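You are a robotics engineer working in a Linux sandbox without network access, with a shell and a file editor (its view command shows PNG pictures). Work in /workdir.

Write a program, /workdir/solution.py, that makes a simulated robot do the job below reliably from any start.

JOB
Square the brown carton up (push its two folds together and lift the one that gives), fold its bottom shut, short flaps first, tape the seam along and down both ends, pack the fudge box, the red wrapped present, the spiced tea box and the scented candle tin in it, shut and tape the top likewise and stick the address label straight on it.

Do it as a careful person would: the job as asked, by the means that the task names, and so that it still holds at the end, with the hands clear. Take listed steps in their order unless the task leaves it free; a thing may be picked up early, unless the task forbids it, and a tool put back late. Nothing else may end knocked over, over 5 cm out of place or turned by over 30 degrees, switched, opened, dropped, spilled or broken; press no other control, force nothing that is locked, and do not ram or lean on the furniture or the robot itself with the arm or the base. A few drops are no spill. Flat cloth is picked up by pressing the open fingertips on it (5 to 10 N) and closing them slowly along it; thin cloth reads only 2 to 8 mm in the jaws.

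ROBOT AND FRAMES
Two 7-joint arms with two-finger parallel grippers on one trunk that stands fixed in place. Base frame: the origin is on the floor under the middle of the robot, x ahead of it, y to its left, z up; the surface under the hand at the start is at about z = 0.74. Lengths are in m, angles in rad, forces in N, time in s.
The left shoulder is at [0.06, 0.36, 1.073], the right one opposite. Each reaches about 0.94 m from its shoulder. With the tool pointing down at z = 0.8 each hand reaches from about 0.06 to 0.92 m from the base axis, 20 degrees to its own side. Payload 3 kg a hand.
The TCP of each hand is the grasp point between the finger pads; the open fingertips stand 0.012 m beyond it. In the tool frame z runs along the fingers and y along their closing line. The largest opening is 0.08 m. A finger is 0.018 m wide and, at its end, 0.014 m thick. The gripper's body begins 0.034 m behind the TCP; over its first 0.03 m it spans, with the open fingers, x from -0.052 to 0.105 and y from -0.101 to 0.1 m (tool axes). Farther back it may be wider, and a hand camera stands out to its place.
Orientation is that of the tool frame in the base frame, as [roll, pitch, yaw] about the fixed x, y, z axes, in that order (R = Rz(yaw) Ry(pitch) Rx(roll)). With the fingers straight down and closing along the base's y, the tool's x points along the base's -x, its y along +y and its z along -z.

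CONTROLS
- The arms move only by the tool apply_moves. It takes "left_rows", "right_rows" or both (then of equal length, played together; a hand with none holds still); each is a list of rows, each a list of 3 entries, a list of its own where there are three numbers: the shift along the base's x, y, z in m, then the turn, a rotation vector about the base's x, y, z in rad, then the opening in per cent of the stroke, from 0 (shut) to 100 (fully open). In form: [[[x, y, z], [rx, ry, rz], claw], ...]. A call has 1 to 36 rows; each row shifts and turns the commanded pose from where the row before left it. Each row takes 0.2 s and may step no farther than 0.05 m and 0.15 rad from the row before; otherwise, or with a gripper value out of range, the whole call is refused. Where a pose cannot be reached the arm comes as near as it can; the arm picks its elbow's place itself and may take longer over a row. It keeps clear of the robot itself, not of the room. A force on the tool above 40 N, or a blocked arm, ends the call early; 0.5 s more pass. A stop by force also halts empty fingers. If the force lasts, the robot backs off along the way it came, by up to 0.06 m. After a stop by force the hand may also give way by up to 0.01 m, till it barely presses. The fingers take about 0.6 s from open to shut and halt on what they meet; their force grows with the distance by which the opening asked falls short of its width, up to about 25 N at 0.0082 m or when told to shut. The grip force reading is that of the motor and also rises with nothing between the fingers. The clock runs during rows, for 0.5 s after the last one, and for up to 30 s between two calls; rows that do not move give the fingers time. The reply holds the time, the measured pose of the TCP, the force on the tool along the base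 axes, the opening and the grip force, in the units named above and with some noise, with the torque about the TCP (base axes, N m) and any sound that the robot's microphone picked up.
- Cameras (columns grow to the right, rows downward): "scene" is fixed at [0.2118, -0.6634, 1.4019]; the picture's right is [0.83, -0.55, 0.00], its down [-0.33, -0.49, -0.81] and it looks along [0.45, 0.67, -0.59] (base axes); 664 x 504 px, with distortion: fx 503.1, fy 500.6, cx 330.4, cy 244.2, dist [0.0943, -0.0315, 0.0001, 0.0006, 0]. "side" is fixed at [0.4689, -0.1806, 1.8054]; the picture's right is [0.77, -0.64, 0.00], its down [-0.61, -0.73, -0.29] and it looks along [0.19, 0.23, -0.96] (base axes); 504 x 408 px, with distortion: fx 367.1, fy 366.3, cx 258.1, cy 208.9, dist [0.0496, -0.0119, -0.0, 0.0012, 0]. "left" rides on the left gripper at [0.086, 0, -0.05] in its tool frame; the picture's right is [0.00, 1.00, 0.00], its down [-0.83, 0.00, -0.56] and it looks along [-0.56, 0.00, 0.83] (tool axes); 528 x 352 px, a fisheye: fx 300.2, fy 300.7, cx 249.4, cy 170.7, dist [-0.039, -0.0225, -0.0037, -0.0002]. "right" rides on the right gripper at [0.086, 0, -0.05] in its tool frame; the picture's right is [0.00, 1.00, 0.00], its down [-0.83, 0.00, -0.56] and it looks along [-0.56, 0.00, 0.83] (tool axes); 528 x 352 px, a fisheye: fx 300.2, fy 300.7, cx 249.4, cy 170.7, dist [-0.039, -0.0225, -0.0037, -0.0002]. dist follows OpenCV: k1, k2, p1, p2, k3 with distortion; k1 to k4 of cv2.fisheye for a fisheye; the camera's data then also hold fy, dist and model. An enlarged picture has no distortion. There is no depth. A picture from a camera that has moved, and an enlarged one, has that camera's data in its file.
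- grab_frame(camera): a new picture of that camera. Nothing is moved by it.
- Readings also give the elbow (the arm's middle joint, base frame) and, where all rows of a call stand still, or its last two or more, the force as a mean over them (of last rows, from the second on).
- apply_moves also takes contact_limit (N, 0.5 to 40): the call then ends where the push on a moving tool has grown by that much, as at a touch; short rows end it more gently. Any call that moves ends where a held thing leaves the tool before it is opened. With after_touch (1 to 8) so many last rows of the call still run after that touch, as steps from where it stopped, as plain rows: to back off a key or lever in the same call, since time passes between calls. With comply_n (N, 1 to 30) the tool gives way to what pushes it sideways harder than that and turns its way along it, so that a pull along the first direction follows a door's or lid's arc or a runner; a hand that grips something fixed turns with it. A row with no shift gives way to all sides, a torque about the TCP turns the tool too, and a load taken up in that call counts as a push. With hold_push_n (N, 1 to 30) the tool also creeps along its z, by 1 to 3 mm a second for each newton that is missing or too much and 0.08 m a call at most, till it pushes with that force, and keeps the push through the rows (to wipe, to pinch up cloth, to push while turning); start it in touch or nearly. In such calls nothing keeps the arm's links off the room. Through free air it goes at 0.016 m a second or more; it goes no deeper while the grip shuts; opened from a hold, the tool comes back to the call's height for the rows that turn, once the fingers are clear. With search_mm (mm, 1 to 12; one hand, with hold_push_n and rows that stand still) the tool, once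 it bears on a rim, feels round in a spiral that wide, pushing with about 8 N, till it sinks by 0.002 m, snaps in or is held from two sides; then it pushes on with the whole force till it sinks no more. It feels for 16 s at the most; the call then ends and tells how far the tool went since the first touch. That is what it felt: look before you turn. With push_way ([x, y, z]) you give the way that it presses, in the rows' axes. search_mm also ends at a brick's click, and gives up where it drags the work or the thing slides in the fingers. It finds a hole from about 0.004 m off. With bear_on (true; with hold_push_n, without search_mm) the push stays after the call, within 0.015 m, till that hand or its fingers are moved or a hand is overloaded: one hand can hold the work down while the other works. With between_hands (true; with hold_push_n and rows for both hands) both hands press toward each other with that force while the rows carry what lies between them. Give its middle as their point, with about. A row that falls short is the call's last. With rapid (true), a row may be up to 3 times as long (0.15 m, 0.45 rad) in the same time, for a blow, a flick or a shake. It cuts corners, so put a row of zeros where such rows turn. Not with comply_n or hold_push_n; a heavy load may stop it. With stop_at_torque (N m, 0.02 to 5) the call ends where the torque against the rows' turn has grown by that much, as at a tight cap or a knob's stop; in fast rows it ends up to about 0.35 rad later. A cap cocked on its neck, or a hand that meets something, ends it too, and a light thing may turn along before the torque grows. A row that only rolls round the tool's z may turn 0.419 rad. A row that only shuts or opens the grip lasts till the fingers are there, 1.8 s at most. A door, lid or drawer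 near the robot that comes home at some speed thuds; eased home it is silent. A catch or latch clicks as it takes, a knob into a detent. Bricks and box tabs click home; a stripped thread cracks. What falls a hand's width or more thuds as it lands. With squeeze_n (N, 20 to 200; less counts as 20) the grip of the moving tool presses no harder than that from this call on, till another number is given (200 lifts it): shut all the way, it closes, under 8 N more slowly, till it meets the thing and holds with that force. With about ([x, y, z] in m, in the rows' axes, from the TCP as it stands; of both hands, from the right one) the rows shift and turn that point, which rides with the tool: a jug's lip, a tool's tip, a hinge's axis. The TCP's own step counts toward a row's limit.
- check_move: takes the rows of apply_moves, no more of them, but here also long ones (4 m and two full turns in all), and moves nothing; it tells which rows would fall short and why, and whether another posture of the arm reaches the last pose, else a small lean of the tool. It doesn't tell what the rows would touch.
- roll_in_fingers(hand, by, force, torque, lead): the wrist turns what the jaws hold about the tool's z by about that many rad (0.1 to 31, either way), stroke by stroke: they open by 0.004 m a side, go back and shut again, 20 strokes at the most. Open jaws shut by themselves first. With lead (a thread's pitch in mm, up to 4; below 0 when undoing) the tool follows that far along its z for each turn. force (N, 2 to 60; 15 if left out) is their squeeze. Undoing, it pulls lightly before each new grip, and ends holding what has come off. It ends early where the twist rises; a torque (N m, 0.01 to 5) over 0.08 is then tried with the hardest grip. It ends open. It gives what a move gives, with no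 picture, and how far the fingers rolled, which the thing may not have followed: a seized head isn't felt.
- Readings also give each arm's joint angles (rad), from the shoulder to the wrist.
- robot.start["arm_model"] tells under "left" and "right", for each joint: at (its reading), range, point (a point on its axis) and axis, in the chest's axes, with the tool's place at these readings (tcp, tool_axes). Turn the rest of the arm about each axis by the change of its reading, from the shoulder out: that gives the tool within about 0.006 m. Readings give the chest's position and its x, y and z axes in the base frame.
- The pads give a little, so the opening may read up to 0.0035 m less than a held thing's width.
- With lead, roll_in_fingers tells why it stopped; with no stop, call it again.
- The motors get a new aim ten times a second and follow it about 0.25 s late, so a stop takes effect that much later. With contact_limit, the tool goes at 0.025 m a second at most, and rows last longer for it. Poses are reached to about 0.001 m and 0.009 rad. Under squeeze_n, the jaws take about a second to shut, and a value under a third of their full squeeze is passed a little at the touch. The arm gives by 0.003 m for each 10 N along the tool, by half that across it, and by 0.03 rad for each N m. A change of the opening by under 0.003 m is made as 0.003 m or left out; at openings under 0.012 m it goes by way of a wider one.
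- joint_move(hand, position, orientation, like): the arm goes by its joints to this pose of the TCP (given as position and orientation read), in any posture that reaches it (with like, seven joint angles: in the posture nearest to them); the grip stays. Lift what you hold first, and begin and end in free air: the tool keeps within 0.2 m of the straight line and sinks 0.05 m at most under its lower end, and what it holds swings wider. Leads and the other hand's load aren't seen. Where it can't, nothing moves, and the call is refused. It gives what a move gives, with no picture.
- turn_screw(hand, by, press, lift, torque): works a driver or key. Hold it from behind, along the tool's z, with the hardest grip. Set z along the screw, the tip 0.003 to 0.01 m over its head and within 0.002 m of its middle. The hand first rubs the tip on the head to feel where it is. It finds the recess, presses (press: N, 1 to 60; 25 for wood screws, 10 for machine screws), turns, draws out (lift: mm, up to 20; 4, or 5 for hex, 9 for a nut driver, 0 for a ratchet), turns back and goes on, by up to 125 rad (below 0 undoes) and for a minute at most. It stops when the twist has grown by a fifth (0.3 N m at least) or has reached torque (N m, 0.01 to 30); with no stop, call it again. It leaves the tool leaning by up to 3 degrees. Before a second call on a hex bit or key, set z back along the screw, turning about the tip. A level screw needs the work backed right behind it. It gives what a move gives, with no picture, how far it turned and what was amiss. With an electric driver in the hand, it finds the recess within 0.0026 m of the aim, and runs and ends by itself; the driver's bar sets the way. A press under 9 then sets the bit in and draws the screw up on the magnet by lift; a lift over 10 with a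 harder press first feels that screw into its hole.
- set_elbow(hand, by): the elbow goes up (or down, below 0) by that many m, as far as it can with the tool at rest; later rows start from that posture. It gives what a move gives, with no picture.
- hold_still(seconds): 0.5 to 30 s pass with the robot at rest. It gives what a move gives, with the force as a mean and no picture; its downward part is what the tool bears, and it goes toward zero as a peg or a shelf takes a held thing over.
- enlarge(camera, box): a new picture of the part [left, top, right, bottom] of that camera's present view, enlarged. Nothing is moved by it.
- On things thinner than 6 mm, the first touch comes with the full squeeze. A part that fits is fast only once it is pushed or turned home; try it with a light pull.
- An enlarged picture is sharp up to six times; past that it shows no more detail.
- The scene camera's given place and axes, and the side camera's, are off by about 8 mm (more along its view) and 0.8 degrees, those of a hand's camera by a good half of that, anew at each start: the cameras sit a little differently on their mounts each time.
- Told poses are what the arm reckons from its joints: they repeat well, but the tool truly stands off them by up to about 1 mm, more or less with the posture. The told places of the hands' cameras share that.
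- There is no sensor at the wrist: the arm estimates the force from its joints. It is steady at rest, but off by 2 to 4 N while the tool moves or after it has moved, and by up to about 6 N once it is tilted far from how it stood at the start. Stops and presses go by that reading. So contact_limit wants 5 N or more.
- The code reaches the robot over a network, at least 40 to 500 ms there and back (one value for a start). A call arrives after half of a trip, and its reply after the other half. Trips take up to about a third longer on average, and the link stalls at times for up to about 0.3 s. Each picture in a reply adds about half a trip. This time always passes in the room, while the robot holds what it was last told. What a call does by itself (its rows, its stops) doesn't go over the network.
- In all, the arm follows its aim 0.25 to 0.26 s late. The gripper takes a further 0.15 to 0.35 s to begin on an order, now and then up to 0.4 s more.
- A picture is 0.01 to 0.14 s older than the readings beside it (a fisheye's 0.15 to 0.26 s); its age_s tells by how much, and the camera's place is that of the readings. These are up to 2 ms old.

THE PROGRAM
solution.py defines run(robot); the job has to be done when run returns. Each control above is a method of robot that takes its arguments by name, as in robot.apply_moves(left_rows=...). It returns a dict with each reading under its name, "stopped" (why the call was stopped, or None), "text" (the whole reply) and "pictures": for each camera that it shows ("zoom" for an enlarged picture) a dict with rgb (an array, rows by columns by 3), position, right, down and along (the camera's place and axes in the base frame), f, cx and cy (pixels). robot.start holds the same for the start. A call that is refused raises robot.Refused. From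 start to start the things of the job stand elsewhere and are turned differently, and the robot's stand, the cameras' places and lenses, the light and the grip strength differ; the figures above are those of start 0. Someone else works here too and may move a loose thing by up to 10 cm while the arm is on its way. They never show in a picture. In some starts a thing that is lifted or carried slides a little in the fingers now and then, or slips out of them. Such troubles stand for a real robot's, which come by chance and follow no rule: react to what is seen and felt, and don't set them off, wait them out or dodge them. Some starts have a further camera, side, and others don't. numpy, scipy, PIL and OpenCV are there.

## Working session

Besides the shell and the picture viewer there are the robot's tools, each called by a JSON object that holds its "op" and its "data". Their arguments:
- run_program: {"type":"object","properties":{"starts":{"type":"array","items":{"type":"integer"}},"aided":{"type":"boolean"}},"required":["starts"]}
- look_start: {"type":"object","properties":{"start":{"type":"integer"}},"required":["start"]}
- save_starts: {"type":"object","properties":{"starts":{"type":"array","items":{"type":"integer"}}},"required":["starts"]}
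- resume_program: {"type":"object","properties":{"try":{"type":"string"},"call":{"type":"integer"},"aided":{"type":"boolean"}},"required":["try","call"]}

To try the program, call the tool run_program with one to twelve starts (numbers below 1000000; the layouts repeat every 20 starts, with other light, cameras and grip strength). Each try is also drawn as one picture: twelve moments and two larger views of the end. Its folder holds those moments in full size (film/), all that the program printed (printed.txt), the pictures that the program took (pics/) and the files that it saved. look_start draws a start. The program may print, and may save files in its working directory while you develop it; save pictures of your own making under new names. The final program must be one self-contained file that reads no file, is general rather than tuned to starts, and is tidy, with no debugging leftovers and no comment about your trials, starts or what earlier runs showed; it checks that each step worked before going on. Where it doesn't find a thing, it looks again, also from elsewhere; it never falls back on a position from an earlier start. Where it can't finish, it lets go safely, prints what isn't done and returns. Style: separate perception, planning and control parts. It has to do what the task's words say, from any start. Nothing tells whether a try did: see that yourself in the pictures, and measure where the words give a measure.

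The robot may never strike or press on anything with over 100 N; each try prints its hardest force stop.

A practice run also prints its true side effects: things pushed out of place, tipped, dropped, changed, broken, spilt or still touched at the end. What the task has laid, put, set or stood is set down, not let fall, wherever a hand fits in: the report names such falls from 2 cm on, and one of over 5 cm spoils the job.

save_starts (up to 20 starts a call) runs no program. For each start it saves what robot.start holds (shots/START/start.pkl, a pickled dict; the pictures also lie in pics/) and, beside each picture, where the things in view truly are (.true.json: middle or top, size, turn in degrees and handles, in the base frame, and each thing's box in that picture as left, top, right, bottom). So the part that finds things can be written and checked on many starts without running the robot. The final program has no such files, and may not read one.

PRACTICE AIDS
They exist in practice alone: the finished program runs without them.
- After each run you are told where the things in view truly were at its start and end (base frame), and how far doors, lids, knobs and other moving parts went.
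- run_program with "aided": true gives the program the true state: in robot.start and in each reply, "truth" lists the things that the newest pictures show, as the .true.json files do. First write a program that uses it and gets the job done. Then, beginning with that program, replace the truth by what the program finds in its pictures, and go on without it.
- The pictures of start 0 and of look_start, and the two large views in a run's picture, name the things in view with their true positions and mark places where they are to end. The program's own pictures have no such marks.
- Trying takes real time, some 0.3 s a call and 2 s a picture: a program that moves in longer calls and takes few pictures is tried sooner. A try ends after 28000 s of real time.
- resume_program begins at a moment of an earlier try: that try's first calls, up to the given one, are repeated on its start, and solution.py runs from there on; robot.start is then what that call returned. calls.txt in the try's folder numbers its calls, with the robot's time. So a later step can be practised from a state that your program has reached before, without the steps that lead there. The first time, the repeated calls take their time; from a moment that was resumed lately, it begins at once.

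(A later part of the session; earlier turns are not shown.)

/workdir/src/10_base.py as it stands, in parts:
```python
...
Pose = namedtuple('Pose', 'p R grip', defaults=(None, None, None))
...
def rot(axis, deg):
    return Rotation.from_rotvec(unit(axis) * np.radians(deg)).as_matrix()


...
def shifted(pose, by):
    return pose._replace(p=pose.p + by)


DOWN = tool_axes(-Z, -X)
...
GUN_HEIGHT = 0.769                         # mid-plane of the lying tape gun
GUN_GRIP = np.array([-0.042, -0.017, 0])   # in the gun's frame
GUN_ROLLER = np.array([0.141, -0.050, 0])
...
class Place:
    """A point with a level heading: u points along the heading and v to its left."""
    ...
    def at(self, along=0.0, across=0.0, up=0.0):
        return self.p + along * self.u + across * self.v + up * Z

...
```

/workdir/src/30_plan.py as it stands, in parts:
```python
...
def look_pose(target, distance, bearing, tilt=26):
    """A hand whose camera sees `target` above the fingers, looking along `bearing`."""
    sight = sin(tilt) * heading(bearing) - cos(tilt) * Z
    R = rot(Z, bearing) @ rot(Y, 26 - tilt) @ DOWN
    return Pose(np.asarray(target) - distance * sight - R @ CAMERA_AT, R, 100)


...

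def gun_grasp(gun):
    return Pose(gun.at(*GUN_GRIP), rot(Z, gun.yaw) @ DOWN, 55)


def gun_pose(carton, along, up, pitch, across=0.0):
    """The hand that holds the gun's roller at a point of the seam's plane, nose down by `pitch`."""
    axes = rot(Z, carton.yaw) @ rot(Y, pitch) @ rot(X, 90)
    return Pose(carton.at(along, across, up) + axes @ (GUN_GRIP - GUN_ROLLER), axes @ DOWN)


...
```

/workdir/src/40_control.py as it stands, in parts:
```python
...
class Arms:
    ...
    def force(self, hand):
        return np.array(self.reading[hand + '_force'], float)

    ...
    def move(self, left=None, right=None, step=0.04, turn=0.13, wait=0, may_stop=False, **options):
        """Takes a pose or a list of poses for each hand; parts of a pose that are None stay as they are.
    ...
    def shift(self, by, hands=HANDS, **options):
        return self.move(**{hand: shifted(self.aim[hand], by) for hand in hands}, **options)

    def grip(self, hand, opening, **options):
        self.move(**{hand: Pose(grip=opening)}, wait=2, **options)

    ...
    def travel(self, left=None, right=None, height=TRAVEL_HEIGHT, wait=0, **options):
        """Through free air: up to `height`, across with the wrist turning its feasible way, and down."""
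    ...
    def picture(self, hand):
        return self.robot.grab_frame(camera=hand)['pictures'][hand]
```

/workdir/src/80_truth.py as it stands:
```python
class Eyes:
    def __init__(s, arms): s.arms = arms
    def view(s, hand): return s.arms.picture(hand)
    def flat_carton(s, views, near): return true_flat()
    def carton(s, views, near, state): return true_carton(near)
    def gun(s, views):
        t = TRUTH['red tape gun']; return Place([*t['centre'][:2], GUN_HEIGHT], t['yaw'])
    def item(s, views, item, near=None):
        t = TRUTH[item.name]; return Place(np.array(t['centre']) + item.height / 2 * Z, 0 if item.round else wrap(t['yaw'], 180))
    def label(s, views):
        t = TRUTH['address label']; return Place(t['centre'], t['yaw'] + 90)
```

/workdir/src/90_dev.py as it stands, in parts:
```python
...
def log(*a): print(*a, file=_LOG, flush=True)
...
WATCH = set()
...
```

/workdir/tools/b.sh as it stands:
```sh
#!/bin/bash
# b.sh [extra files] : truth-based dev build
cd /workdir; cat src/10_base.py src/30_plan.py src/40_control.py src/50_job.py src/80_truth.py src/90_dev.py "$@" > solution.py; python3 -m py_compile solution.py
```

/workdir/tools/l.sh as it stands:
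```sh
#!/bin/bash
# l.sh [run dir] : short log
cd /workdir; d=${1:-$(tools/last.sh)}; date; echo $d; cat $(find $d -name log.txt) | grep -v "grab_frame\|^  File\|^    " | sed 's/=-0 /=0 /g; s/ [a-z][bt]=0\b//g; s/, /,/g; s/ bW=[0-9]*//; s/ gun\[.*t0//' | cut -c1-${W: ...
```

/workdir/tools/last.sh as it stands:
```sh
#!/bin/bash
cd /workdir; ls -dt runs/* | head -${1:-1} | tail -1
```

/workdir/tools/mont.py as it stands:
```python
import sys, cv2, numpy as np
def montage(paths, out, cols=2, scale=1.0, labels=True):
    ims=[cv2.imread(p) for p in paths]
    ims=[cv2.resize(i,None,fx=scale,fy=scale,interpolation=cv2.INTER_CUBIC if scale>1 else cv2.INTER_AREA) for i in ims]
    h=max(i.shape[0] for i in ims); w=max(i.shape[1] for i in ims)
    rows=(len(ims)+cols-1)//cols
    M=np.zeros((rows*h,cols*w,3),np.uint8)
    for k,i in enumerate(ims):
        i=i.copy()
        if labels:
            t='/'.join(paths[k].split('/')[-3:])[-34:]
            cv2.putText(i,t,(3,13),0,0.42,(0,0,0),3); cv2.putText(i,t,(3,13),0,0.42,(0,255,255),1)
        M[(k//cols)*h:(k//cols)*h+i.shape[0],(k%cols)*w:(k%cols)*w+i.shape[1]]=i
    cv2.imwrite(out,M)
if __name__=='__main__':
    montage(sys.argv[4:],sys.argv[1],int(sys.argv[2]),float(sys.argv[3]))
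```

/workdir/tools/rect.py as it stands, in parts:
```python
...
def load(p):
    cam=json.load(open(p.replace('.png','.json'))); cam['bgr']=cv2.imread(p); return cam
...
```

```bash
cd /workdir; W=230 tools/l.sh | sed 's/ bb=90//; s/ fb=90//; s/ lb=90//; s/ rb=90//; s/ rW=[0-9]*//; s/ t90//' | tail -n +8
```

```text
38 t95 bring_to_work_place:537 L[0,1,1] o3.4 R[-1,0,0] o80.0 | C[0.593,-0.012,0.867] y165.0 lW=88
39 t97 bring_to_work_place:538 L[1,0,2] o36.3 R[-1,0,1] o80.0 | C[0.593,-0.012,0.866] y165.0 lW=88
===== 3 shut and tape the bottom
40 t100 look:491 L[1,0,0] o80.0 R[1,0,0] o80.0 | C[0.593,-0.012,0.866] y165.0 lW=88
43 t105 spread:563 L[-1,-1,1] o56.1 R[-2,-1,3] o56.1 | C[0.593,-0.012,0.866] y165.0 lW=88
44 t110 spread:564 L[0,1,2] o56.1 R[0,0,0] o56.1 | C[0.593,-0.011,0.866] y165.0 bb=-63 fb=-63 ft=1 lW=88
45 t114 fold_short_flaps:571 L[0,0,1] o56.1 R[0,1,1] o56.1 | C[0.593,-0.011,0.866] y165.0 bb=-63 fb=-63 lW=88
46 t118 fold_short_flaps:572 L[0,1,4] o56.1 R[-1,1,3] o56.1 | C[0.59,-0.011,0.866] y168.0 bb=-63 fb=-63 lW=87 lb=125 rb=123
47 t120 fold_short_flaps:574 L[-2,-2,-1] o56.1 R[-1,-2,-1] o56.1 | C[0.589,-0.01,0.866] y168.0 bb=-63 fb=-63 lW=88 lb=65 rb=64
48 t125 look:491 L[-1,1,1] o80.0 R[-1,0,2] o80.0 | C[0.589,-0.01,0.866] y168.0 bb=-63 fb=-63 ft=1 lW=88 lb=65 rb=64
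51 t130 fold_long_flaps:582 L[-1,0,1] o0.0 R[-2,0,2] o0.0 | C[0.589,-0.01,0.866] y168.0 bb=-63 fb=-63 ft=1 lW=88 lb=65 rb=64
52 t132 fold_long_flaps:583 L[-1,0,8] o0.0 R[-1,-1,1] o0.0 | C[0.59,-0.011,0.866] y168.0 bb=-63 fb=-78 ft=1 lW=88 rb=91
53 t136 fold_long_flaps:584 L[-1,2,8] o0.0 R[-1,-5,2] o0.0 | C[0.59,-0.008,0.866] y169.0 bb=49 fb=-79 ft=2 lW=87 rb=91
54 t139 fold_long_flaps:585 L[-1,1,1] o0.0 R[-1,-2,4] o0.0 | C[0.59,-0.007,0.866] y169.0 bb=49 fb=-63 ft=2 lW=87 lb=85 rb=89
55 t142 fold_long_flaps:588 L[0,0,1] o0.0 R[-3,-2,6] o0.0 | C[0.59,-0.004,0.866] y169.0 bb=56 fb=-63 lW=87 lb=86 rb=89
56 t144 fold_long_flaps:589 L[1,2,5] o0.0 R[-4,-3,17] o0.0 | C[0.59,-0.001,0.866] y170.0 bt=-1 fb=-66 ft=4 lW=87
57 t149 fold_long_flaps:590 L[2,4,5] o0.0 R[-2,-3,16] o0.0 | C[0.584,-0.005,0.866] y173.0 fb=88 lW=87
58 t151 fold_long_flaps:591 L[0,-2,5] o71.8 R[0,0,16] o0.0 | C[0.585,-0.002,0.866] y172.0 fb=85 lW=88
59 t152 fold_long_flaps:592 L[-1,-2,7] o71.8 R[0,0,16] o0.0 | C[0.585,-0.002,0.866] y172.0 fb=89 lW=88
60 t153 fold_long_flaps:593 L[-3,0,10] o71.8 R[-1,0,1] o0.0 | C[0.585,-0.003,0.866] y172.0 bb=88 bt=-2 fb=88 lW=88
61 t156 fold_long_flaps:594 L[-7,-2,17] o71.6 R[-1,-1,1] o0.0 | C[0.586,-0.003,0.866] y172.0 bt=-2 lW=88
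62 t159 look:491 L[-4,-3,15] o71.6 R[0,1,2] o80.0 | C[0.585,-0.003,0.866] y172.0 bt=-2 ft=4
64 t165 look:491 L[-5,-4,15] o71.6 R[0,-1,0] o80.0 | C[0.586,-0.003,0.866] y172.0 bt=-2 ft=4
66 t168 take_gun:603 L[-7,-2,18] o71.6 R[-1,-1,2] o44.1 | C[0.586,-0.003,0.866] y172.0 bt=-2
67 t170 take_gun:604 L[-6,-2,16] o71.6 R[-1,1,0] o44.1 | C[0.586,-0.003,0.866] y172.0 bt=-2
68 t172 take_gun:605 L[-5,-2,16] o71.6 R[-2,1,0] o22.1 | C[0.586,-0.003,0.866] y172.0 bt=-2
70 t175 take_gun:607 L[-4,-3,15] o71.6 R[-1,0,-4] o22.1 | C[0.586,-0.003,0.866] y172.0 bt=-2 gun[0.646,-0.418,0.955] y10.0 t18
71 t181 tape:624 L[-4,-4,15] o71.6 R[0,-1,-3] o22.1 | C[0.586,-0.003,0.866] y172.0 bt=-2 gun[0.796,-0.098,1.017] y109.0 t108
72 t182 tape:625 L[-4,-3,16] o71.6 R[-2,-1,-2] o22.1 | C[0.586,-0.003,0.866] y172.0 bt=-2 gun[0.786,-0.096,1.002] y110.0 t108
74 t186 tape:629 L[-4,-3,16] o71.6 R[3,-3,-2] o22.3 | C[0.586,-0.003,0.866] y172.0 bt=-2 gun[0.768,-0.094,1.003] y105.0 t108
75 t191 tape:630 L[-4,-3,16] o71.6 R[0,-4,0] o22.1 | C[0.586,-0.003,0.866] y172.0 bt=-2 gun[0.729,-0.087,1.065] y97.0 t108
76 t192 tape:637 L[-4,-3,16] o71.6 R[0,-4,3] o22.1 | C[0.586,-0.003,0.866] y172.0 bt=-2 gun[0.729,-0.087,1.065] y97.0 t108
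77 t195 tape:639 L[-3,-3,15] o71.6 R[1,-3,6] o22.1 | C[0.586,-0.003,0.866] y172.0 bt=-2 gun[0.665,-0.078,1.064] y97.0 t108
78 t199 hold_top:617 L[-9,0,2] o47.0 R[8,-3,9] o22.7 | C[0.59,0.009,0.866] y166.0 bb=39 ft=4 lW=92 gun[0.671,-0.081,1.068] y84.0 t109
79 t200 hold_top:618 L[-7,4,-1] o47.0 R[8,-6,11] o22.9 | C[0.59,0.008,0.866] y166.0 bb=39 ft=4 lW=92 gun[0.671,-0.083,1.068] y83.0 t109
80 t201 hold_top:619 L[-8,2,12] o47.3 R[6,-4,12] o23.5 | C[0.59,0.008,0.866] y166.0 bb=39 ft=4 lW=92 gun[0.671,-0.083,1.07] y77.0 t108
81 t204 hold_top:620 L[-9,3,16] o47.3 R[5,-5,12] o23.7 | C[0.59,0.008,0.866] y166.0 bb=39 ft=4 lW=92 gun[0.671,-0.083,1.07] y76.0 t108
82 t209 tape:641 L[-5,2,16] o48.5 R[-1,-2,4] o22.9 | C[0.59,0.008,0.866] y167.0 bb=39 ft=4 lW=92 gun[0.446,-0.055,1.074] y8.0 t98
83 t211 hold_top:617 L[0,0,2] o48.9 R[-2,-2,6] o22.9 | C[0.591,0.008,0.866] y167.0 bb=39 lW=92 gun[0.447,-0.054,1.074] y8.0 t98
84 t212 hold_top:618 L[0,-1,2] o48.9 R[-3,-3,5] o22.9 | C[0.591,0.008,0.866] y167.0 bb=39 lW=92 gun[0.447,-0.054,1.074] y9.0 t98
85 t214 hold_top:619 L[0,1,2] o48.9 R[-3,-2,6] o22.9 | C[0.591,0.008,0.866] y166.0 bb=39 ft=4 lW=92 gun[0.447,-0.054,1.074] y9.0 t98
86 t217 hold_top:620 L[-5,1,21] o49.1 R[-3,-2,6] o22.7 | C[0.591,0.008,0.866] y167.0 bb=39 ft=4 lW=92 gun[0.447,-0.055,1.074] y8.0 t98
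87 t222 tape:643 L[-5,0,20] o49.1 R[-3,-3,9] o33.6 | C[0.591,0.008,0.866] y167.0 bb=39 ft=4 lW=92 gun[0.363,-0.042,0.987] y1.0 t91
88 t224 tape:644 L[-4,0,20] o49.1 R[-3,-2,12] o36.7 | C[0.591,0.008,0.866] y167.0 bb=37 lW=92 gun[0.406,-0.049,1.012] y1.0 t93
89 t227 tape:645 L[-5,0,20] o49.1 R[0,-3,14] o40.9 | C[0.591,0.008,0.866] y167.0 bb=35 ft=4 lW=92 gun[0.395,-0.047,1.023] y0.0 t94
91 t233 tape:647 L[0,0,2] o48.9 R[-2,-3,16] o40.9 | C[0.591,0.008,0.866] y167.0 bb=35 gun[0.394,-0.047,1.023] y1.0 t94
92 t234 tape:647 L[0,-1,1] o48.9 R[-2,-3,15] o40.9 | C[0.591,0.008,0.866] y167.0 bb=35 gun[0.394,-0.047,1.023] y1.0 t94
93 t240 put_gun_back:611 L[0,0,2] o48.9 R[0,0,-1] o22.1 | C[0.612,0.0,0.866] y172.0 bb=35 bt=1 lW=90 gun[0.659,-0.414,0.786] y10.0 t7
94 t242 put_gun_back:612 L[0,0,1] o48.9 R[-1,-2,2] o22.1 | C[0.612,0.0,0.866] y172.0 bb=35 bt=1 lW=90
95 t244 put_gun_back:613 L[0,0,1] o48.9 R[0,-2,1] o48.1 | C[0.612,0.0,0.866] y172.0 bb=35 bt=1 lW=90
96 t250 look:491 L[-2,0,0] o80.0 R[0,-1,0] o80.0 | C[0.612,0.0,0.866] y172.0 bb=35 fb=37 lW=90 lb=85 rb=86
97 t251 look:491 L[-2,-1,0] o80.0 R[-1,-1,0] o80.0 | C[0.612,0.0,0.866] y172.0 bb=35 fb=37 lW=90 lb=85 rb=86
100 t256 look:491 L[0,-1,1] o80.0 R[-2,0,0] o80.0 | C[0.612,0.0,0.866] y172.0 bb=35 bt=1 fb=37 lW=90 lb=85 rb=86
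===== 4 turn the carton over
103 t263 turn_over:669 L[2,-1,6] o64.0 R[-3,-1,2] o64.0 | C[0.612,0.0,0.866] y172.0 bb=35 bt=1 fb=37 ft=1 lW=90 lb=85 rb=86
104 t265 turn_over:670 L[2,-3,4] o64.0 R[-1,-3,3] o64.0 | C[0.612,0.0,0.866] y172.0 bb=35 bt=1 fb=37 ft=1 lW=90 lb=85 rb=86
105 t267 turn_over:671 L[2,7,4] o63.8 R[-3,-12,3] o64.3 | C[0.613,-0.001,0.866] y172.0 bb=35 bt=1 fb=36 ft=1 lW=90 lb=85 rb=86
106 t269 turn_over:672 L[4,6,4] o64.0 R[-2,-8,1] o64.0 | C[0.613,-0.001,0.98] y172.0 bb=35 bt=1 fb=36 ft=1 lW=90 lb=85 rb=85
107 t276 turn_over:675 L[4,9,3] o64.5 R[-1,-14,2] o64.5 | C[0.607,-0.017,0.896] y-16.0 bb=33 bt=1 fb=33 ft=1 lb=85 rb=85
108 t278 turn_over:676 L[3,7,6] o64.3 R[-3,-12,4] o64.7 | C[0.608,-0.017,0.812] y-15.0 bb=75 bt=1 fb=75 ft=1 lb=89 rb=89
109 t280 turn_over:677 L[6,8,8] o64.3 R[-4,-10,6] o64.5 | C[0.608,-0.017,0.793] y-15.0 bt=1 ft=1
110 t282 turn_over:678 L[2,-2,6] o64.0 R[-2,-2,2] o64.0 | C[0.6,-0.027,0.862] y-15.0 t110 bb=55 bt=1 fb=38 ft=1 lW=90 lb=88 rb=87
111 t283 turn_over:679 L[3,0,4] o64.0 R[-2,-2,1] o64.0 | C[0.568,-0.143,0.903] y-15.0 t158 bt=1 fb=38 ft=1 lW=90 lb=86 rb=86
===== 5 open the top
112 t288 look:491 L[0,0,1] o80.0 R[0,0,2] o80.0 | C[0.548,-0.214,0.895] y-15.0 t180 bb=36 fb=37 lW=90 lb=86 rb=86
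115 t294 spread:563 L[0,1,2] o56.1 R[-3,1,1] o56.1 | C[0.548,-0.214,0.895] y-15.0 t180 bb=36 fb=37 lW=90 lb=86 rb=86 left hand out of reach,approached as far as the arm can: row 11 (row 11: the arm would meet the other arm; 
Traceback (most recent call last):
<run_path>.Trouble: a move was stopped: out of reach
```

```bash
cd /workdir; python3 - <<'E'
import json,glob
for s in range(20):
    g=None
    for f in glob.glob(f'shots/{s}/**/*.true.json',recursive=True):
        d=json.load(open(f)); d=d if isinstance(d,list) else d.get('things',d)
        for t in d:
            if 'gun' in t['name']: g=t
    print(s,g and (g['centre'],g['yaw'],g.get('size')))
E
python3 tools/mont.py view/a.png 3 0.9 runs/047_start0/pics/*_right.png; ls runs/047_start0/pics/*.png
```

```text
0 ([0.648, -0.417, 0.769], 10.0, [0.307, 0.125, 0.058])
1 ([0.649, -0.42, 0.769], 10.0, [0.307, 0.125, 0.058])
2 None
3 None
4 None
5 None
6 None
7 None
8 None
9 None
10 ([0.65, -0.412, 0.769], 6.0, [0.307, 0.125, 0.058])
11 ([0.653, -0.416, 0.769], 8.0, [0.307, 0.125, 0.058])
12 None
13 None
14 None
15 None
16 None
17 None
18 None
19 None
runs/047_start0/pics/045_side.png
runs/047_start0/pics/047_left.png
runs/047_start0/pics/048_right.png
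runs/047_start0/pics/059_left.png
runs/047_start0/pics/060_right.png
runs/047_start0/pics/070_left.png
runs/047_start0/pics/071_right.png
runs/047_start0/pics/088_right.png
runs/047_start0/pics/090_right.png
runs/047_start0/pics/095_right.png
runs/047_start0/pics/100_right.png
runs/047_start0/pics/121_right.png
runs/047_start0/pics/130_left.png
runs/047_start0/pics/131_right.png
runs/047_start0/pics/134_left.png
runs/047_start0/pics/135_right.png
runs/047_start0/pics/148_left.png
runs/047_start0/pics/149_right.png
```

View /workdir/view/a.png

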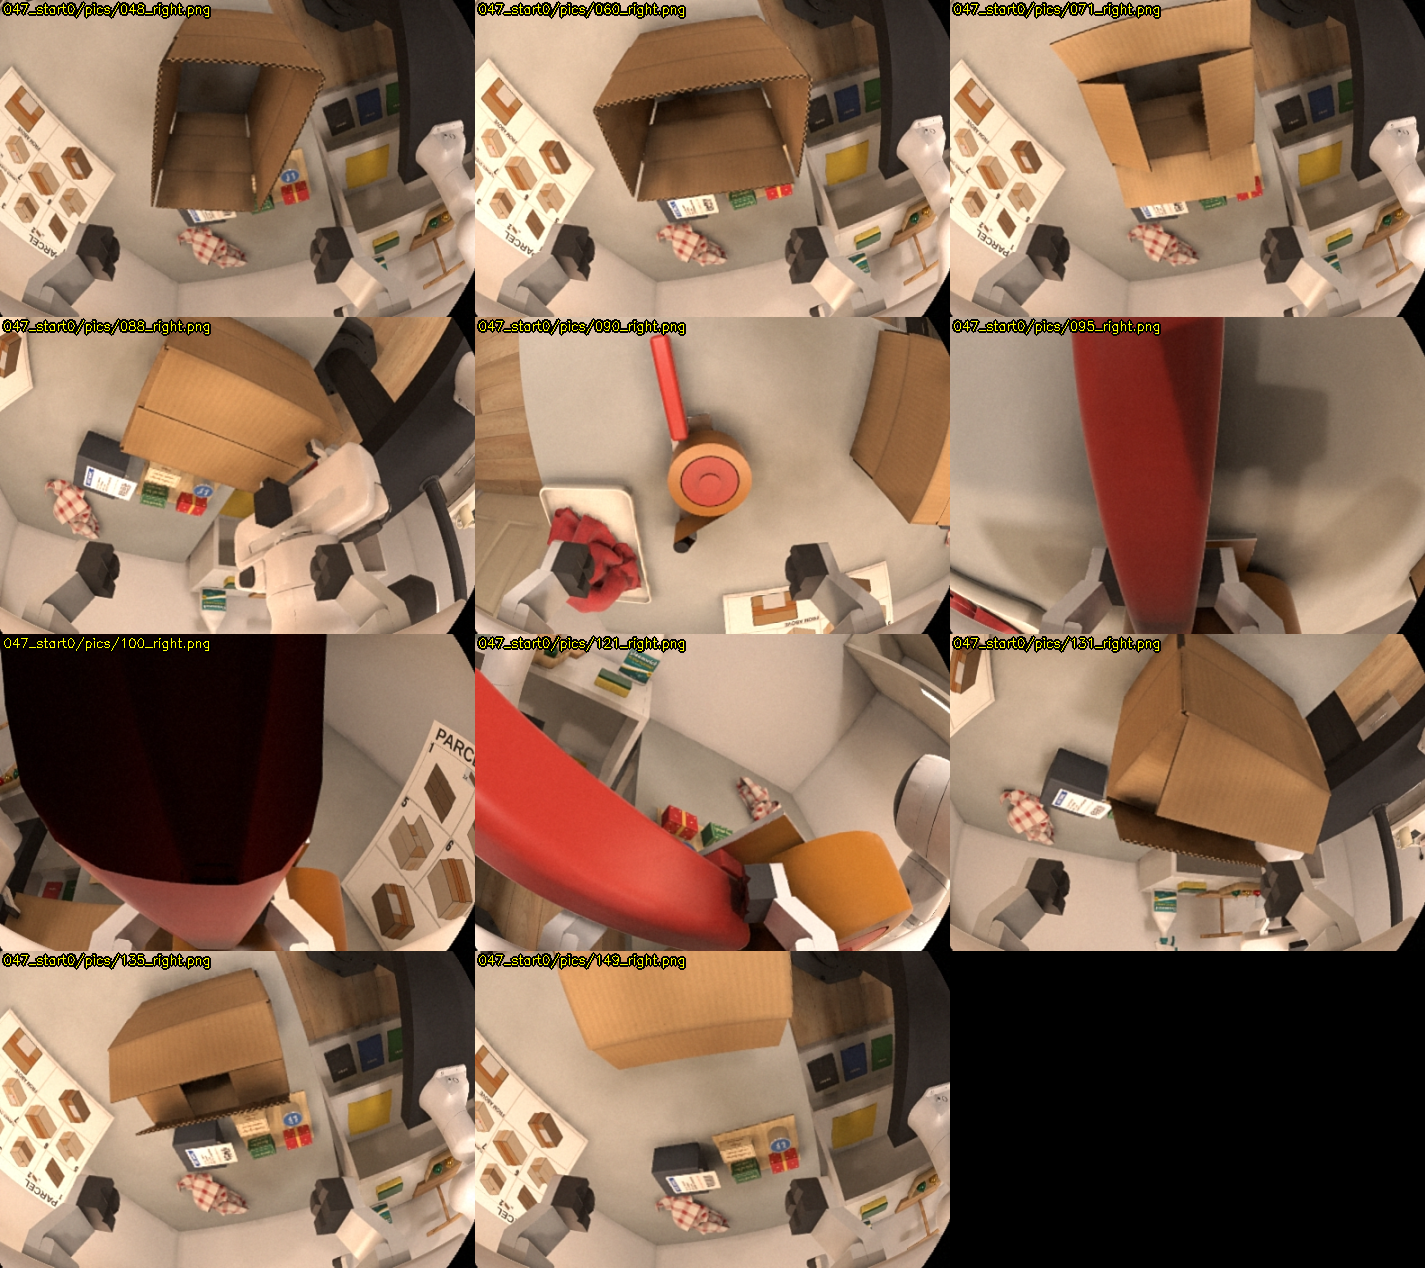

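```bash
cd /workdir; cat > dev/t1.py <<'E'
def main(job,steps):
    a=job.arms; WATCH.add('red tape gun')
    def tq(tag): log('   #',tag,'T',np.round(a.reading['right_torque'],2),'F',np.round(a.force('right'),1),'g',a.reading['right_grip_force'], 'tilt',FRESH.get('red tape gun',{}).get('tilt'))
    for k,(x,st,w) in enumerate([(-0.042,0.02,0),(-0.042,0.02,5),(-0.042,0.045,0),(-0.036,0.02,0),(-0.042,0.01,0)]):
        a.travel(right=look_pose((0.62, -0.42, GUN_HEIGHT), 0.34, 0, 20),height=0.9,wait=1); a.picture('right')
        if 'red tape gun' not in TRUTH: a.picture('scene')
        t=TRUTH.get('red tape gun',dict(centre=[0.65,-0.416],yaw=8.5)); gun=Place([*t['centre'][:2],GUN_HEIGHT],t['yaw'])
        g=Pose(gun.at(x,-0.017),rot(Z,gun.yaw)@DOWN,55)
        a.travel(right=shifted(g,0.04*Z),height=0.85); a.move(right=g,step=0.01); tq('free')
        a.grip('right',0,squeeze_n=200)
        if w: a.move(right=Pose(),wait=w)
        a.shift(0.2*Z,['right'],step=st,wait=2); tq('lifted %d'%k)
        a.move(right=[Pose(g.p+[0.0,0.15,0.25]),Pose(g.p+[0,0,0.2])],step=0.048,wait=2); tq('waved')
        a.move(right=Pose(g.p+0.06*Z)); a.move(right=Pose(g.p+0.001*Z),step=0.008); a.grip('right',55)
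E
tools/b.sh dev/t1.py
```

```text
(no output)
```

{"op": "run_program", "data": {"starts": [0,1,10,11], "aided": true}}

```text
start 0: the program ran to its end; ended at 113 s after 51 calls; force stops 0; side effects: none; picture: runs/048_start0/film.png
truly, at the start (base frame, m): brown carton middle [0.653, -0.055, 0.742], turned -70.0 degrees; fudge box middle [0.62, 0.207, 0.761], turned -6.0 degrees; brown carton inside top [0.611, -0.07, 0.818], turned -70.0 degrees; red wrapped present middle [0.528, 0.307, 0.763], turned -4.0 degrees; spiced tea box middle [0.628, 0.299, 0.765], turned -1.0 degrees; scented candle tin middle [0.522, 0.213, 0.764], turned -94.0 degrees; address label middle [0.736, 0.219, 0.815], turned -101.0 degrees; brown carton back bottom flap middle [0.622, -0.226, 0.751], turned to 0.0 degrees (shut 90.0, open 0.0); brown carton front bottom flap middle [0.57, -0.086, 0.742], turned to 0.0 degrees (shut 90.0, open 0.0); brown carton right bottom flap middle [0.638, -0.258, 0.744], turned to -0.0 degrees (shut 90.0, open 0.0); brown carton left bottom flap middle [0.561, -0.052, 0.748], turned to 0.0 degrees (shut 90.0, open 0.0); plywood mat middle [0.575, 0.256, 0.743], turned -94.0 degrees; brown carton back wall middle [0.705, -0.195, 0.751], turned to 178.0 degrees (shut 90.0, open 0.0); brown carton right wall middle [0.718, -0.228, 0.744], turned to 2.0 degrees (shut 90.0, open 0.0); brown carton left wall middle [0.641, -0.022, 0.748], turned to 2.0 degrees (shut 90.0, open 0.0); red tape gun middle [0.648, -0.417, 0.769], turned 10.0 degrees
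truly, at the end (base frame, m): brown carton middle [0.653, -0.055, 0.742], turned -70.0 degrees; fudge box middle [0.62, 0.207, 0.761], turned -6.0 degrees; brown carton inside top [0.611, -0.07, 0.818], turned -70.0 degrees; red wrapped present middle [0.528, 0.307, 0.763], turned -4.0 degrees; spiced tea box middle [0.628, 0.299, 0.765], turned -1.0 degrees; scented candle tin middle [0.522, 0.213, 0.764], turned -94.0 degrees; address label middle [0.736, 0.219, 0.815], turned -101.0 degrees; red tape gun middle [0.654, -0.418, 0.769], turned 10.0 degrees; brown carton right bottom flap middle [0.638, -0.258, 0.744], turned to -0.0 degrees (shut 90.0, open 0.0); brown carton back bottom flap middle [0.622, -0.226, 0.751], turned to 0.0 degrees (shut 90.0, open 0.0); brown carton back wall middle [0.705, -0.195, 0.751], turned to 178.0 degrees (shut 90.0, open 0.0); washing tray middle [0.864, -0.602, 0.751], turned -180.0 degrees; plywood mat middle [0.575, 0.256, 0.743], turned -94.0 degrees; red christmas t-shirt middle [0.875, -0.606, 0.782], its own corners (two of the hem, then the upper outer ends) [[0.868, -0.534, 0.746], [0.886, -0.604, 0.745], [0.775, -0.649, 0.745], [0.955, -0.553, 0.745]], the middle of its top edge [0.86, -0.664, 0.751], 18% lying open; brown carton back top flap middle [0.789, -0.164, 0.751], turned to 0.0 degrees (shut 90.0, open 0.0); brown carton front bottom flap middle [0.57, -0.086, 0.742], turned to 0.0 degrees (shut 90.0, open 0.0)
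truly, parts that move: brown carton back bottom flap turns from 90 (shut) to 0 (open) degrees: 0 at the start, 0 to 0 on the way, 0 at the end; brown carton front bottom flap turns from 90 (shut) to 0 (open) degrees: 0 at the start, 0 to 0 on the way, 0 at the end; brown carton right bottom flap turns from 90 (shut) to 0 (open) degrees: -0 at the start, -0 to -0 on the way, -0 at the end; brown carton left bottom flap turns from 90 (shut) to 0 (open) degrees: 0 at the start, 0 to 0 on the way, 0 at the end; brown carton back wall turns from 90 (shut) to 0 (open) degrees: 178 at the start, 178 to 178 on the way, 178 at the end; brown carton right wall turns from 90 (shut) to 0 (open) degrees: 2 at the start, 2 to 2 on the way, 2 at the end; brown carton left wall turns from 90 (shut) to 0 (open) degrees: 2 at the start, 2 to 2 on the way, 2 at the end; brown carton back top flap turns from 90 (shut) to 0 (open) degrees: 0 at the start, 0 to 0 on the way, 0 at the end

start 1: the program ran to its end; ended at 110 s after 51 calls; force stops 0; side effects: none; picture: runs/048_start1/film.png
truly, at the start (base frame, m): brown carton middle [0.631, -0.094, 0.742], turned -76.0 degrees; fudge box middle [0.65, 0.204, 0.761], turned 5.0 degrees; brown carton inside top [0.588, -0.105, 0.818], turned -76.0 degrees; red wrapped present middle [0.54, 0.284, 0.763], turned 7.0 degrees; spiced tea box middle [0.64, 0.295, 0.765], turned 10.0 degrees; scented candle tin middle [0.552, 0.191, 0.764], turned -83.0 degrees; address label middle [0.764, 0.203, 0.815], turned -104.0 degrees; plywood mat middle [0.596, 0.243, 0.743], turned -83.0 degrees; brown carton back bottom flap middle [0.581, -0.261, 0.751], turned to 0.0 degrees (shut 90.0, open 0.0); label feeder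 middle [0.789, 0.197, 0.777], turned -104.0 degrees; brown carton front bottom flap middle [0.545, -0.115, 0.742], turned to 0.0 degrees (shut 90.0, open 0.0); brown carton back wall middle [0.667, -0.24, 0.751], turned to 178.0 degrees (shut 90.0, open 0.0); brown carton left bottom flap middle [0.54, -0.08, 0.748], turned to 0.0 degrees (shut 90.0, open 0.0); brown carton left wall middle [0.623, -0.06, 0.748], turned to 2.0 degrees (shut 90.0, open 0.0); brown carton back top flap middle [0.753, -0.218, 0.751], turned to 0.0 degrees (shut 90.0, open 0.0); red tape gun middle [0.649, -0.42, 0.769], turned 10.0 degrees
truly, at the end (base frame, m): brown carton middle [0.631, -0.092, 0.742], turned -76.0 degrees; fudge box middle [0.65, 0.204, 0.761], turned 5.0 degrees; brown carton inside top [0.588, -0.102, 0.818], turned -76.0 degrees; red wrapped present middle [0.54, 0.284, 0.763], turned 7.0 degrees; spiced tea box middle [0.64, 0.295, 0.765], turned 10.0 degrees; scented candle tin middle [0.552, 0.191, 0.764], turned -83.0 degrees; address label middle [0.764, 0.203, 0.815], turned -104.0 degrees; red tape gun middle [0.656, -0.416, 0.769], turned 10.0 degrees; brown carton right bottom flap middle [0.593, -0.292, 0.744], turned to -0.0 degrees (shut 90.0, open 0.0); brown carton right wall middle [0.675, -0.272, 0.744], turned to 2.0 degrees (shut 90.0, open 0.0); brown carton back bottom flap middle [0.581, -0.258, 0.751], turned to 0.0 degrees (shut 90.0, open 0.0); brown carton back wall middle [0.667, -0.237, 0.751], turned to 178.0 degrees (shut 90.0, open 0.0); plywood mat middle [0.596, 0.243, 0.743], turned -83.0 degrees; brown carton back top flap middle [0.753, -0.216, 0.751], turned to 0.0 degrees (shut 90.0, open 0.0); washing tray middle [0.864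, -0.602, 0.751], turned 180.0 degrees; red christmas t-shirt middle [0.875, -0.606, 0.782], its own corners (two of the hem, then the upper outer ends) [[0.868, -0.534, 0.746], [0.886, -0.604, 0.745], [0.774, -0.649, 0.745], [0.955, -0.554, 0.745]], the middle of its top edge [0.86, -0.665, 0.751], 18% lying open
truly, parts that move: brown carton back bottom flap turns from 90 (shut) to 0 (open) degrees: 0 at the start, 0 to 0 on the way, 0 at the end; brown carton front bottom flap turns from 90 (shut) to 0 (open) degrees: 0 at the start, 0 to 0 on the way, 0 at the end; brown carton back wall turns from 90 (shut) to 0 (open) degrees: 178 at the start, 178 to 178 on the way, 178 at the end; brown carton left bottom flap turns from 90 (shut) to 0 (open) degrees: 0 at the start, 0 to 0 on the way, 0 at the end; brown carton left wall turns from 90 (shut) to 0 (open) degrees: 2 at the start, 2 to 2 on the way, 2 at the end; brown carton back top flap turns from 90 (shut) to 0 (open) degrees: 0 at the start, 0 to 0 on the way, 0 at the end; brown carton right bottom flap turns from 90 (shut) to 0 (open) degrees: -0 at the start, -0 to -0 on the way, -0 at the end; brown carton right wall turns from 90 (shut) to 0 (open) degrees: 2 at the start, 2 to 2 on the way, 2 at the end

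start 10: the program ran to its end; ended at 97 s after 51 calls; force stops 0; side effects: none; picture: runs/048_start10/film.png
truly, at the start (base frame, m): brown carton middle [0.649, -0.072, 0.742], turned -71.0 degrees; fudge box middle [0.621, 0.203, 0.761], turned -4.0 degrees; brown carton inside top [0.607, -0.086, 0.818], turned -71.0 degrees; red wrapped present middle [0.525, 0.3, 0.763], turned -2.0 degrees; spiced tea box middle [0.625, 0.295, 0.765], turned 1.0 degrees; scented candle tin middle [0.523, 0.206, 0.764], turned -92.0 degrees; address label middle [0.766, 0.232, 0.815], turned -88.0 degrees; brown carton back bottom flap middle [0.614, -0.243, 0.751], turned to 0.0 degrees (shut 90.0, open 0.0); brown carton back wall middle [0.698, -0.214, 0.751], turned to 178.0 degrees (shut 90.0, open 0.0); brown carton right bottom flap middle [0.629, -0.275, 0.744], turned to -0.0 degrees (shut 90.0, open 0.0); red tape gun middle [0.65, -0.412, 0.769], turned 6.0 degrees; brown carton back top flap middle [0.782, -0.185, 0.751], turned to 0.0 degrees (shut 90.0, open 0.0); brown carton right top flap middle [0.79, -0.219, 0.744], turned to -0.0 degrees (shut 90.0, open 0.0); plywood mat middle [0.574, 0.25, 0.743], turned -92.0 degrees; brown carton front bottom flap middle [0.565, -0.101, 0.742], turned to 0.0 degrees (shut 90.0, open 0.0); brown carton left bottom flap middle [0.557, -0.066, 0.748], turned to 0.0 degrees (shut 90.0, open 0.0)
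truly, at the end (base frame, m): brown carton middle [0.649, -0.072, 0.742], turned -71.0 degrees; fudge box middle [0.621, 0.203, 0.761], turned -4.0 degrees; brown carton inside top [0.607, -0.086, 0.818], turned -71.0 degrees; red wrapped present middle [0.525, 0.3, 0.763], turned -2.0 degrees; spiced tea box middle [0.625, 0.295, 0.765], turned 1.0 degrees; scented candle tin middle [0.523, 0.206, 0.764], turned -92.0 degrees; address label middle [0.766, 0.232, 0.815], turned -88.0 degrees; red tape gun middle [0.651, -0.41, 0.769], turned 6.0 degrees; brown carton right bottom flap middle [0.629, -0.275, 0.744], turned to -0.0 degrees (shut 90.0, open 0.0); brown carton back bottom flap middle [0.614, -0.243, 0.751], turned to 0.0 degrees (shut 90.0, open 0.0); brown carton back wall middle [0.698, -0.214, 0.751], turned to 178.0 degrees (shut 90.0, open 0.0); brown carton right top flap middle [0.79, -0.219, 0.744], turned to -0.0 degrees (shut 90.0, open 0.0); brown carton back top flap middle [0.782, -0.185, 0.751], turned to 0.0 degrees (shut 90.0, open 0.0); washing tray middle [0.864, -0.602, 0.751], turned -180.0 degrees; plywood mat middle [0.574, 0.25, 0.743], turned -92.0 degrees; red christmas t-shirt middle [0.875, -0.606, 0.782], its own corners (two of the hem, then the upper outer ends) [[0.868, -0.534, 0.746], [0.886, -0.604, 0.745], [0.775, -0.649, 0.745], [0.955, -0.553, 0.745]], the middle of its top edge [0.86, -0.664, 0.751], 18% lying open
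truly, parts that move: brown carton back bottom flap turns from 90 (shut) to 0 (open) degrees: 0 at the start, 0 to 0 on the way, 0 at the end; brown carton back wall turns from 90 (shut) to 0 (open) degrees: 178 at the start, 178 to 178 on the way, 178 at the end; brown carton right bottom flap turns from 90 (shut) to 0 (open) degrees: -0 at the start, -0 to -0 on the way, -0 at the end; brown carton back top flap turns from 90 (shut) to 0 (open) degrees: 0 at the start, 0 to 0 on the way, 0 at the end; brown carton right top flap turns from 90 (shut) to 0 (open) degrees: -0 at the start, -0 to -0 on the way, -0 at the end; brown carton front bottom flap turns from 90 (shut) to 0 (open) degrees: 0 at the start, 0 to 0 on the way, 0 at the end; brown carton left bottom flap turns from 90 (shut) to 0 (open) degrees: 0 at the start, 0 to 0 on the way, 0 at the end

start 11: the program ran to its end; ended at 99 s after 51 calls; force stops 0; side effects: none; picture: runs/048_start11/film.png
truly, at the start (base frame, m): brown carton middle [0.631, -0.078, 0.742], turned -97.0 degrees; fudge box middle [0.629, 0.206, 0.761], turned -6.0 degrees; brown carton inside top [0.587, -0.072, 0.818], turned -97.0 degrees; red wrapped present middle [0.537, 0.306, 0.763], turned -4.0 degrees; spiced tea box middle [0.637, 0.297, 0.765], turned -1.0 degrees; scented candle tin middle [0.531, 0.212, 0.764], turned -94.0 degrees; address label middle [0.758, 0.224, 0.815], turned -108.0 degrees; brown carton back wall middle [0.613, -0.226, 0.751], turned to 178.0 degrees (shut 90.0, open 0.0); brown carton right wall middle [0.609, -0.261, 0.744], turned to 2.0 degrees (shut 90.0, open 0.0); brown carton back bottom flap middle [0.525, -0.215, 0.751], turned to 0.0 degrees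 (shut 90.0, open 0.0); brown carton right bottom flap middle [0.524, -0.251, 0.744], turned to -0.0 degrees (shut 90.0, open 0.0); brown carton back top flap middle [0.701, -0.237, 0.751], turned to 0.0 degrees (shut 90.0, open 0.0); brown carton right top flap middle [0.693, -0.272, 0.744], turned to -0.0 degrees (shut 90.0, open 0.0); brown carton front bottom flap middle [0.543, -0.067, 0.742], turned to 0.0 degrees (shut 90.0, open 0.0); red tape gun middle [0.653, -0.416, 0.769], turned 8.0 degrees; brown carton left wall middle [0.636, -0.043, 0.748], turned to 2.0 degrees (shut 90.0, open 0.0)
truly, at the end (base frame, m): brown carton middle [0.631, -0.078, 0.742], turned -97.0 degrees; fudge box middle [0.629, 0.206, 0.761], turned -6.0 degrees; brown carton inside top [0.587, -0.072, 0.818], turned -97.0 degrees; red wrapped present middle [0.537, 0.306, 0.763], turned -4.0 degrees; spiced tea box middle [0.637, 0.297, 0.765], turned -1.0 degrees; scented candle tin middle [0.531, 0.212, 0.764], turned -94.0 degrees; address label middle [0.758, 0.224, 0.815], turned -108.0 degrees; red tape gun middle [0.653, -0.415, 0.769], turned 8.0 degrees; brown carton right wall middle [0.609, -0.261, 0.744], turned to 2.0 degrees (shut 90.0, open 0.0); brown carton right top flap middle [0.693, -0.272, 0.744], turned to -0.0 degrees (shut 90.0, open 0.0); brown carton right bottom flap middle [0.524, -0.251, 0.744], turned to -0.0 degrees (shut 90.0, open 0.0); brown carton back wall middle [0.613, -0.226, 0.751], turned to 178.0 degrees (shut 90.0, open 0.0); brown carton back top flap middle [0.701, -0.237, 0.751], turned to 0.0 degrees (shut 90.0, open 0.0); brown carton back bottom flap middle [0.525, -0.215, 0.751], turned to 0.0 degrees (shut 90.0, open 0.0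); washing tray middle [0.864, -0.602, 0.751], turned 180.0 degrees; red christmas t-shirt middle [0.875, -0.606, 0.782], its own corners (two of the hem, then the upper outer ends) [[0.868, -0.534, 0.746], [0.886, -0.604, 0.745], [0.774, -0.649, 0.745], [0.955, -0.554, 0.745]], the middle of its top edge [0.86, -0.665, 0.751], 18% lying open
truly, parts that move: brown carton back wall turns from 90 (shut) to 0 (open) degrees: 178 at the start, 178 to 178 on the way, 178 at the end; brown carton right wall turns from 90 (shut) to 0 (open) degrees: 2 at the start, 2 to 2 on the way, 2 at the end; brown carton back bottom flap turns from 90 (shut) to 0 (open) degrees: 0 at the start, 0 to 0 on the way, 0 at the end; brown carton right bottom flap turns from 90 (shut) to 0 (open) degrees: -0 at the start, -0 to -0 on the way, -0 at the end; brown carton back top flap turns from 90 (shut) to 0 (open) degrees: 0 at the start, 0 to 0 on the way, 0 at the end; brown carton right top flap turns from 90 (shut) to 0 (open) degrees: -0 at the start, -0 to -0 on the way, -0 at the end; brown carton front bottom flap turns from 90 (shut) to 0 (open) degrees: 0 at the start, 0 to 0 on the way, 0 at the end; brown carton left wall turns from 90 (shut) to 0 (open) degrees: 2 at the start, 2 to 2 on the way, 2 at the end
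```

```bash
cd /workdir; for d in $(ls -d runs/* | tail -4); do echo $d; grep '#' $d/log.txt | cut -c1-110; done
```

```text
runs/048_start0
   # free T [ 0.09 -0.06  0.11] F [-0.8 -1.5  2. ] g 0.1 tilt 0
   # lifted 0 T [-0.11  0.44  0.03] F [ 0.5  0.3 -3.2] g 25.4 tilt 1
   # waved T [-0.19  0.2   0.08] F [-0.8  0.1 -4. ] g 25.0 tilt 0
   # free T [-0.09 -0.05  0.22] F [-1.   1.2 -0.5] g 0.0 tilt 0
   # lifted 1 T [-0.15  0.14  0.08] F [-0.7  0.2 -3.9] g 24.9 tilt 0
   # waved T [0.03 0.2  0.06] F [-0.7 -1.  -3.1] g 24.9 tilt 0
   # free T [-0.08 -0.02  0.05] F [-0.4  0.3  1.6] g 0.2 tilt 0
   # lifted 2 T [-0.13  0.28  0.05] F [ 0.2  0.3 -0.8] g 25.0 tilt 19
   # waved T [-0.16  0.37 -0.01] F [ 0.7  0.2 -4.4] g 25.0 tilt 19
   # free T [-0.06  0.04  0.1 ] F [-0.3  0.8  0.7] g 0.2 tilt 0
   # lifted 3 T [-0.2   0.19 -0.09] F [-0.7  0.9 -3.4] g 25.6 tilt 1
   # waved T [-0.02  0.41  0.05] F [ 1.2 -0.1 -2.7] g 24.9 tilt 0
   # free T [ 0.15 -0.07  0.16] F [-0.9 -1.   2.1] g 0.1 tilt 0
   # lifted 4 T [-0.02  0.18 -0.12] F [-0.5 -0.8 -3.3] g 25.1 tilt 0
   # waved T [-0.14  0.22  0.  ] F [-0.5 -0.7 -3.3] g 25.6 tilt 0
runs/048_start1
   # free T [0.26 0.   0.28] F [ 0.2 -2.4  1.7] g 0.1 tilt 0
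   # lifted 0 T [0.01 0.35 0.09] F [ 0.4 -3.2 -5. ] g 23.0 tilt 19
   # waved T [0.19 0.51 0.03] F [ 1.5 -2.8 -4.3] g 22.9 tilt 18
   # free T [ 0.08 -0.02  0.02] F [ 0.7 -1.8  1. ] g 0.1 tilt 0
   # lifted 1 T [ 0.03  0.28 -0.1 ] F [ 0.2 -2.3 -3.4] g 22.9 tilt 19
   # waved T [0.15 0.03 0.12] F [-1.7 -2.7 -2.9] g 22.7 tilt 18
   # free T [ 0.23 -0.12 -0.03] F [-0.7 -3.   0.7] g 0.1 tilt 0
   # lifted 2 T [0.16 0.17 0.06] F [ 0.2 -2.6 -3.7] g 23.3 tilt 18
   # waved T [0.14 0.07 0.05] F [-0.4 -4.  -3.2] g 23.0 tilt 18
   # free T [0.21 0.   0.09] F [ 0.5 -2.4  1.1] g 0.0 tilt 0
   # lifted 3 T [-0.03  0.26  0.04] F [ 0.9 -1.8 -3.4] g 23.0 tilt 18
   # waved T [0.05 0.21 0.1 ] F [ 0.1 -1.7 -2.9] g 22.8 tilt 18
   # free T [0.31 0.03 0.13] F [ 0.  -2.6  1.3] g 0.1 tilt 0
   # lifted 4 T [0.18 0.44 0.01] F [ 1.4 -2.3 -2.1] g 23.1 tilt 18
   # waved T [0.17 0.5  0.  ] F [ 1.8 -2.9 -3.3] g 22.9 tilt 18
runs/048_start10
   # free T [-0.11 -0.28 -0.02] F [-1.8  0.7  0.4] g 0.1 tilt 0
   # lifted 0 T [-0.06  0.06 -0.19] F [-0.3 -0.6 -3.4] g 29.7 tilt 0
   # waved T [ 0.11  0.19 -0.08] F [-0.5 -1.  -3.1] g 30.1 tilt 0
   # free T [0.24 0.01 0.06] F [ 1.4 -1.5  1.4] g 0.1 tilt 0
   # lifted 1 T [ 0.21  0.36 -0.18] F [ 2.  -1.7 -3.9] g 30.2 tilt 0
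   # waved T [ 0.11  0.21 -0.14] F [ 0.1 -1.1 -4.3] g 30.3 tilt 0
   # free T [ 0.05 -0.1  -0.08] F [-0.1  0.2  1.3] g 0.0 tilt 0
   # lifted 2 T [-0.07  0.25 -0.08] F [ 0.6 -0.1 -3.8] g 29.8 tilt 0
   # waved T [-0.08  0.11 -0.07] F [-0.2  0.3 -2.9] g 29.9 tilt 0
   # free T [ 0.   -0.27 -0.02] F [-0.7  0.2  0.2] g 0.1 tilt 0
   # lifted 3 T [ 0.08  0.34 -0.08] F [ 1.6 -1.1 -2.7] g 30.0 tilt 0
   # waved T [-0.04  0.07 -0.2 ] F [ 0.1 -0.3 -4.6] g 29.8 tilt 0
   # free T [0.18 0.06 0.  ] F [ 0.9 -0.9  1.1] g 0.1 tilt 0
   # lifted 4 T [ 0.24  0.11 -0.08] F [-0.9 -2.4 -4.3] g 30.0 tilt 0
   # waved T [-0.04  0.25 -0.11] F [ 0.1  0.1 -3. ] g 30.3 tilt 0
runs/048_start11
   # free T [-0.15 -0.03  0.18] F [-1.5  0.6  0.6] g 0.1 tilt 0
   # lifted 0 T [-0.33  0.42 -0.05] F [ 0.1  0.4 -1.9] g 43.4 tilt 0
   # waved T [-0.06  0.37  0.05] F [ 0.1  0.1 -4. ] g 42.9 tilt 0
   # free T [-0.12  0.11  0.01] F [-0.6  0.3  1.7] g 0.0 tilt 0
   # lifted 1 T [-0.33  0.5   0.11] F [ 1.3  1.4 -3.6] g 43.0 tilt 0
   # waved T [-0.27  0.36  0.04] F [-0.7  0.3 -2.5] g 42.6 tilt 0
   # free T [0.02 0.13 0.13] F [ 0.  -0.5  2.7] g 0.0 tilt 0
   # lifted 2 T [-0.18  0.35  0.07] F [ 0.7  0.6 -3.6] g 42.8 tilt 0
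   # waved T [-0.02  0.46  0.09] F [-0.2 -0.6 -3.6] g 42.9 tilt 0
   # free T [-0.07  0.11 -0.02] F [0.  0.8 1. ] g 0.0 tilt 0
   # lifted 3 T [-0.08  0.4  -0.02] F [ 0.7  0.2 -4.3] g 42.7 tilt 0
   # waved T [-0.18  0.46  0.11] F [ 1.3 -0.1 -3.8] g 42.7 tilt 0
   # free T [-0.16  0.04  0.08] F [-0.7  0.6  1.7] g 0.0 tilt 0
   # lifted 4 T [-0.14  0.46 -0.03] F [ 0.7 -0.1 -3.3] g 42.9 tilt 0
   # waved T [-0.17  0.49 -0.01] F [ 1.7  0.4 -3.4] g 42.6 tilt 0
```

```bash
cd /workdir; python3 - <<'E'
s=open('src/10_base.py').read()
s=s.replace("GUN_GRIP = np.array([-0.042, -0.017, 0])   # in the gun's frame","GUN_GRIP = np.array([-0.041, -0.017, 0])   # in the gun's frame")
open('src/10_base.py','w').write(s)
s=open('src/30_plan.py').read()
s=s.replace('''def gun_grasp(gun):
    return Pose(gun.at(*GUN_GRIP), rot(Z, gun.yaw) @ DOWN, 55)
''','''# The gun is too nose-heavy for the pads alone, so the hand leans till the handle's end lies under it.
GUN_HOLD = rot(Y, -17.5) @ DOWN


def gun_grasp(gun):
    return Pose(gun.at(*GUN_GRIP), rot(Z, gun.yaw) @ GUN_HOLD, 55)
''')
s=s.replace("axes @ (GUN_GRIP - GUN_ROLLER), axes @ DOWN)","axes @ (GUN_GRIP - GUN_ROLLER), axes @ GUN_HOLD)")
open('src/30_plan.py','w').write(s)
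s=open('src/80_truth.py').read()
s=s.replace("t = TRUTH['red tape gun']; return","t = TRUTH.get('red tape gun', dict(centre=[0.65,-0.416], yaw=8.5)); return")
open('src/80_truth.py','w').write(s)
E
cat > tools/s.sh <<'E'
#!/bin/bash
# s.sh run_dir [from] [to] : very short log of calls from..to
cd /workdir; W=400 tools/l.sh $1 | tail -n +2 | awk -v a=${2:-0} -v b=${3:-9999} '($1+0>=a && $1+0<=b) || $1+0==0' | sed 's/ bb=90//; s/ fb=90//; s/ lb=90//; s/ rb=90//; s/ rW=[0-9]*//; s/ t90//; s/\[0\./[./g; s/,0\./,./g; s/,-0\./,-./g; s/\.0 / /g' | cut -c1-${W:-190}
E
chmod +x tools/s.sh; tools/b.sh
```

```text
(no output)
```

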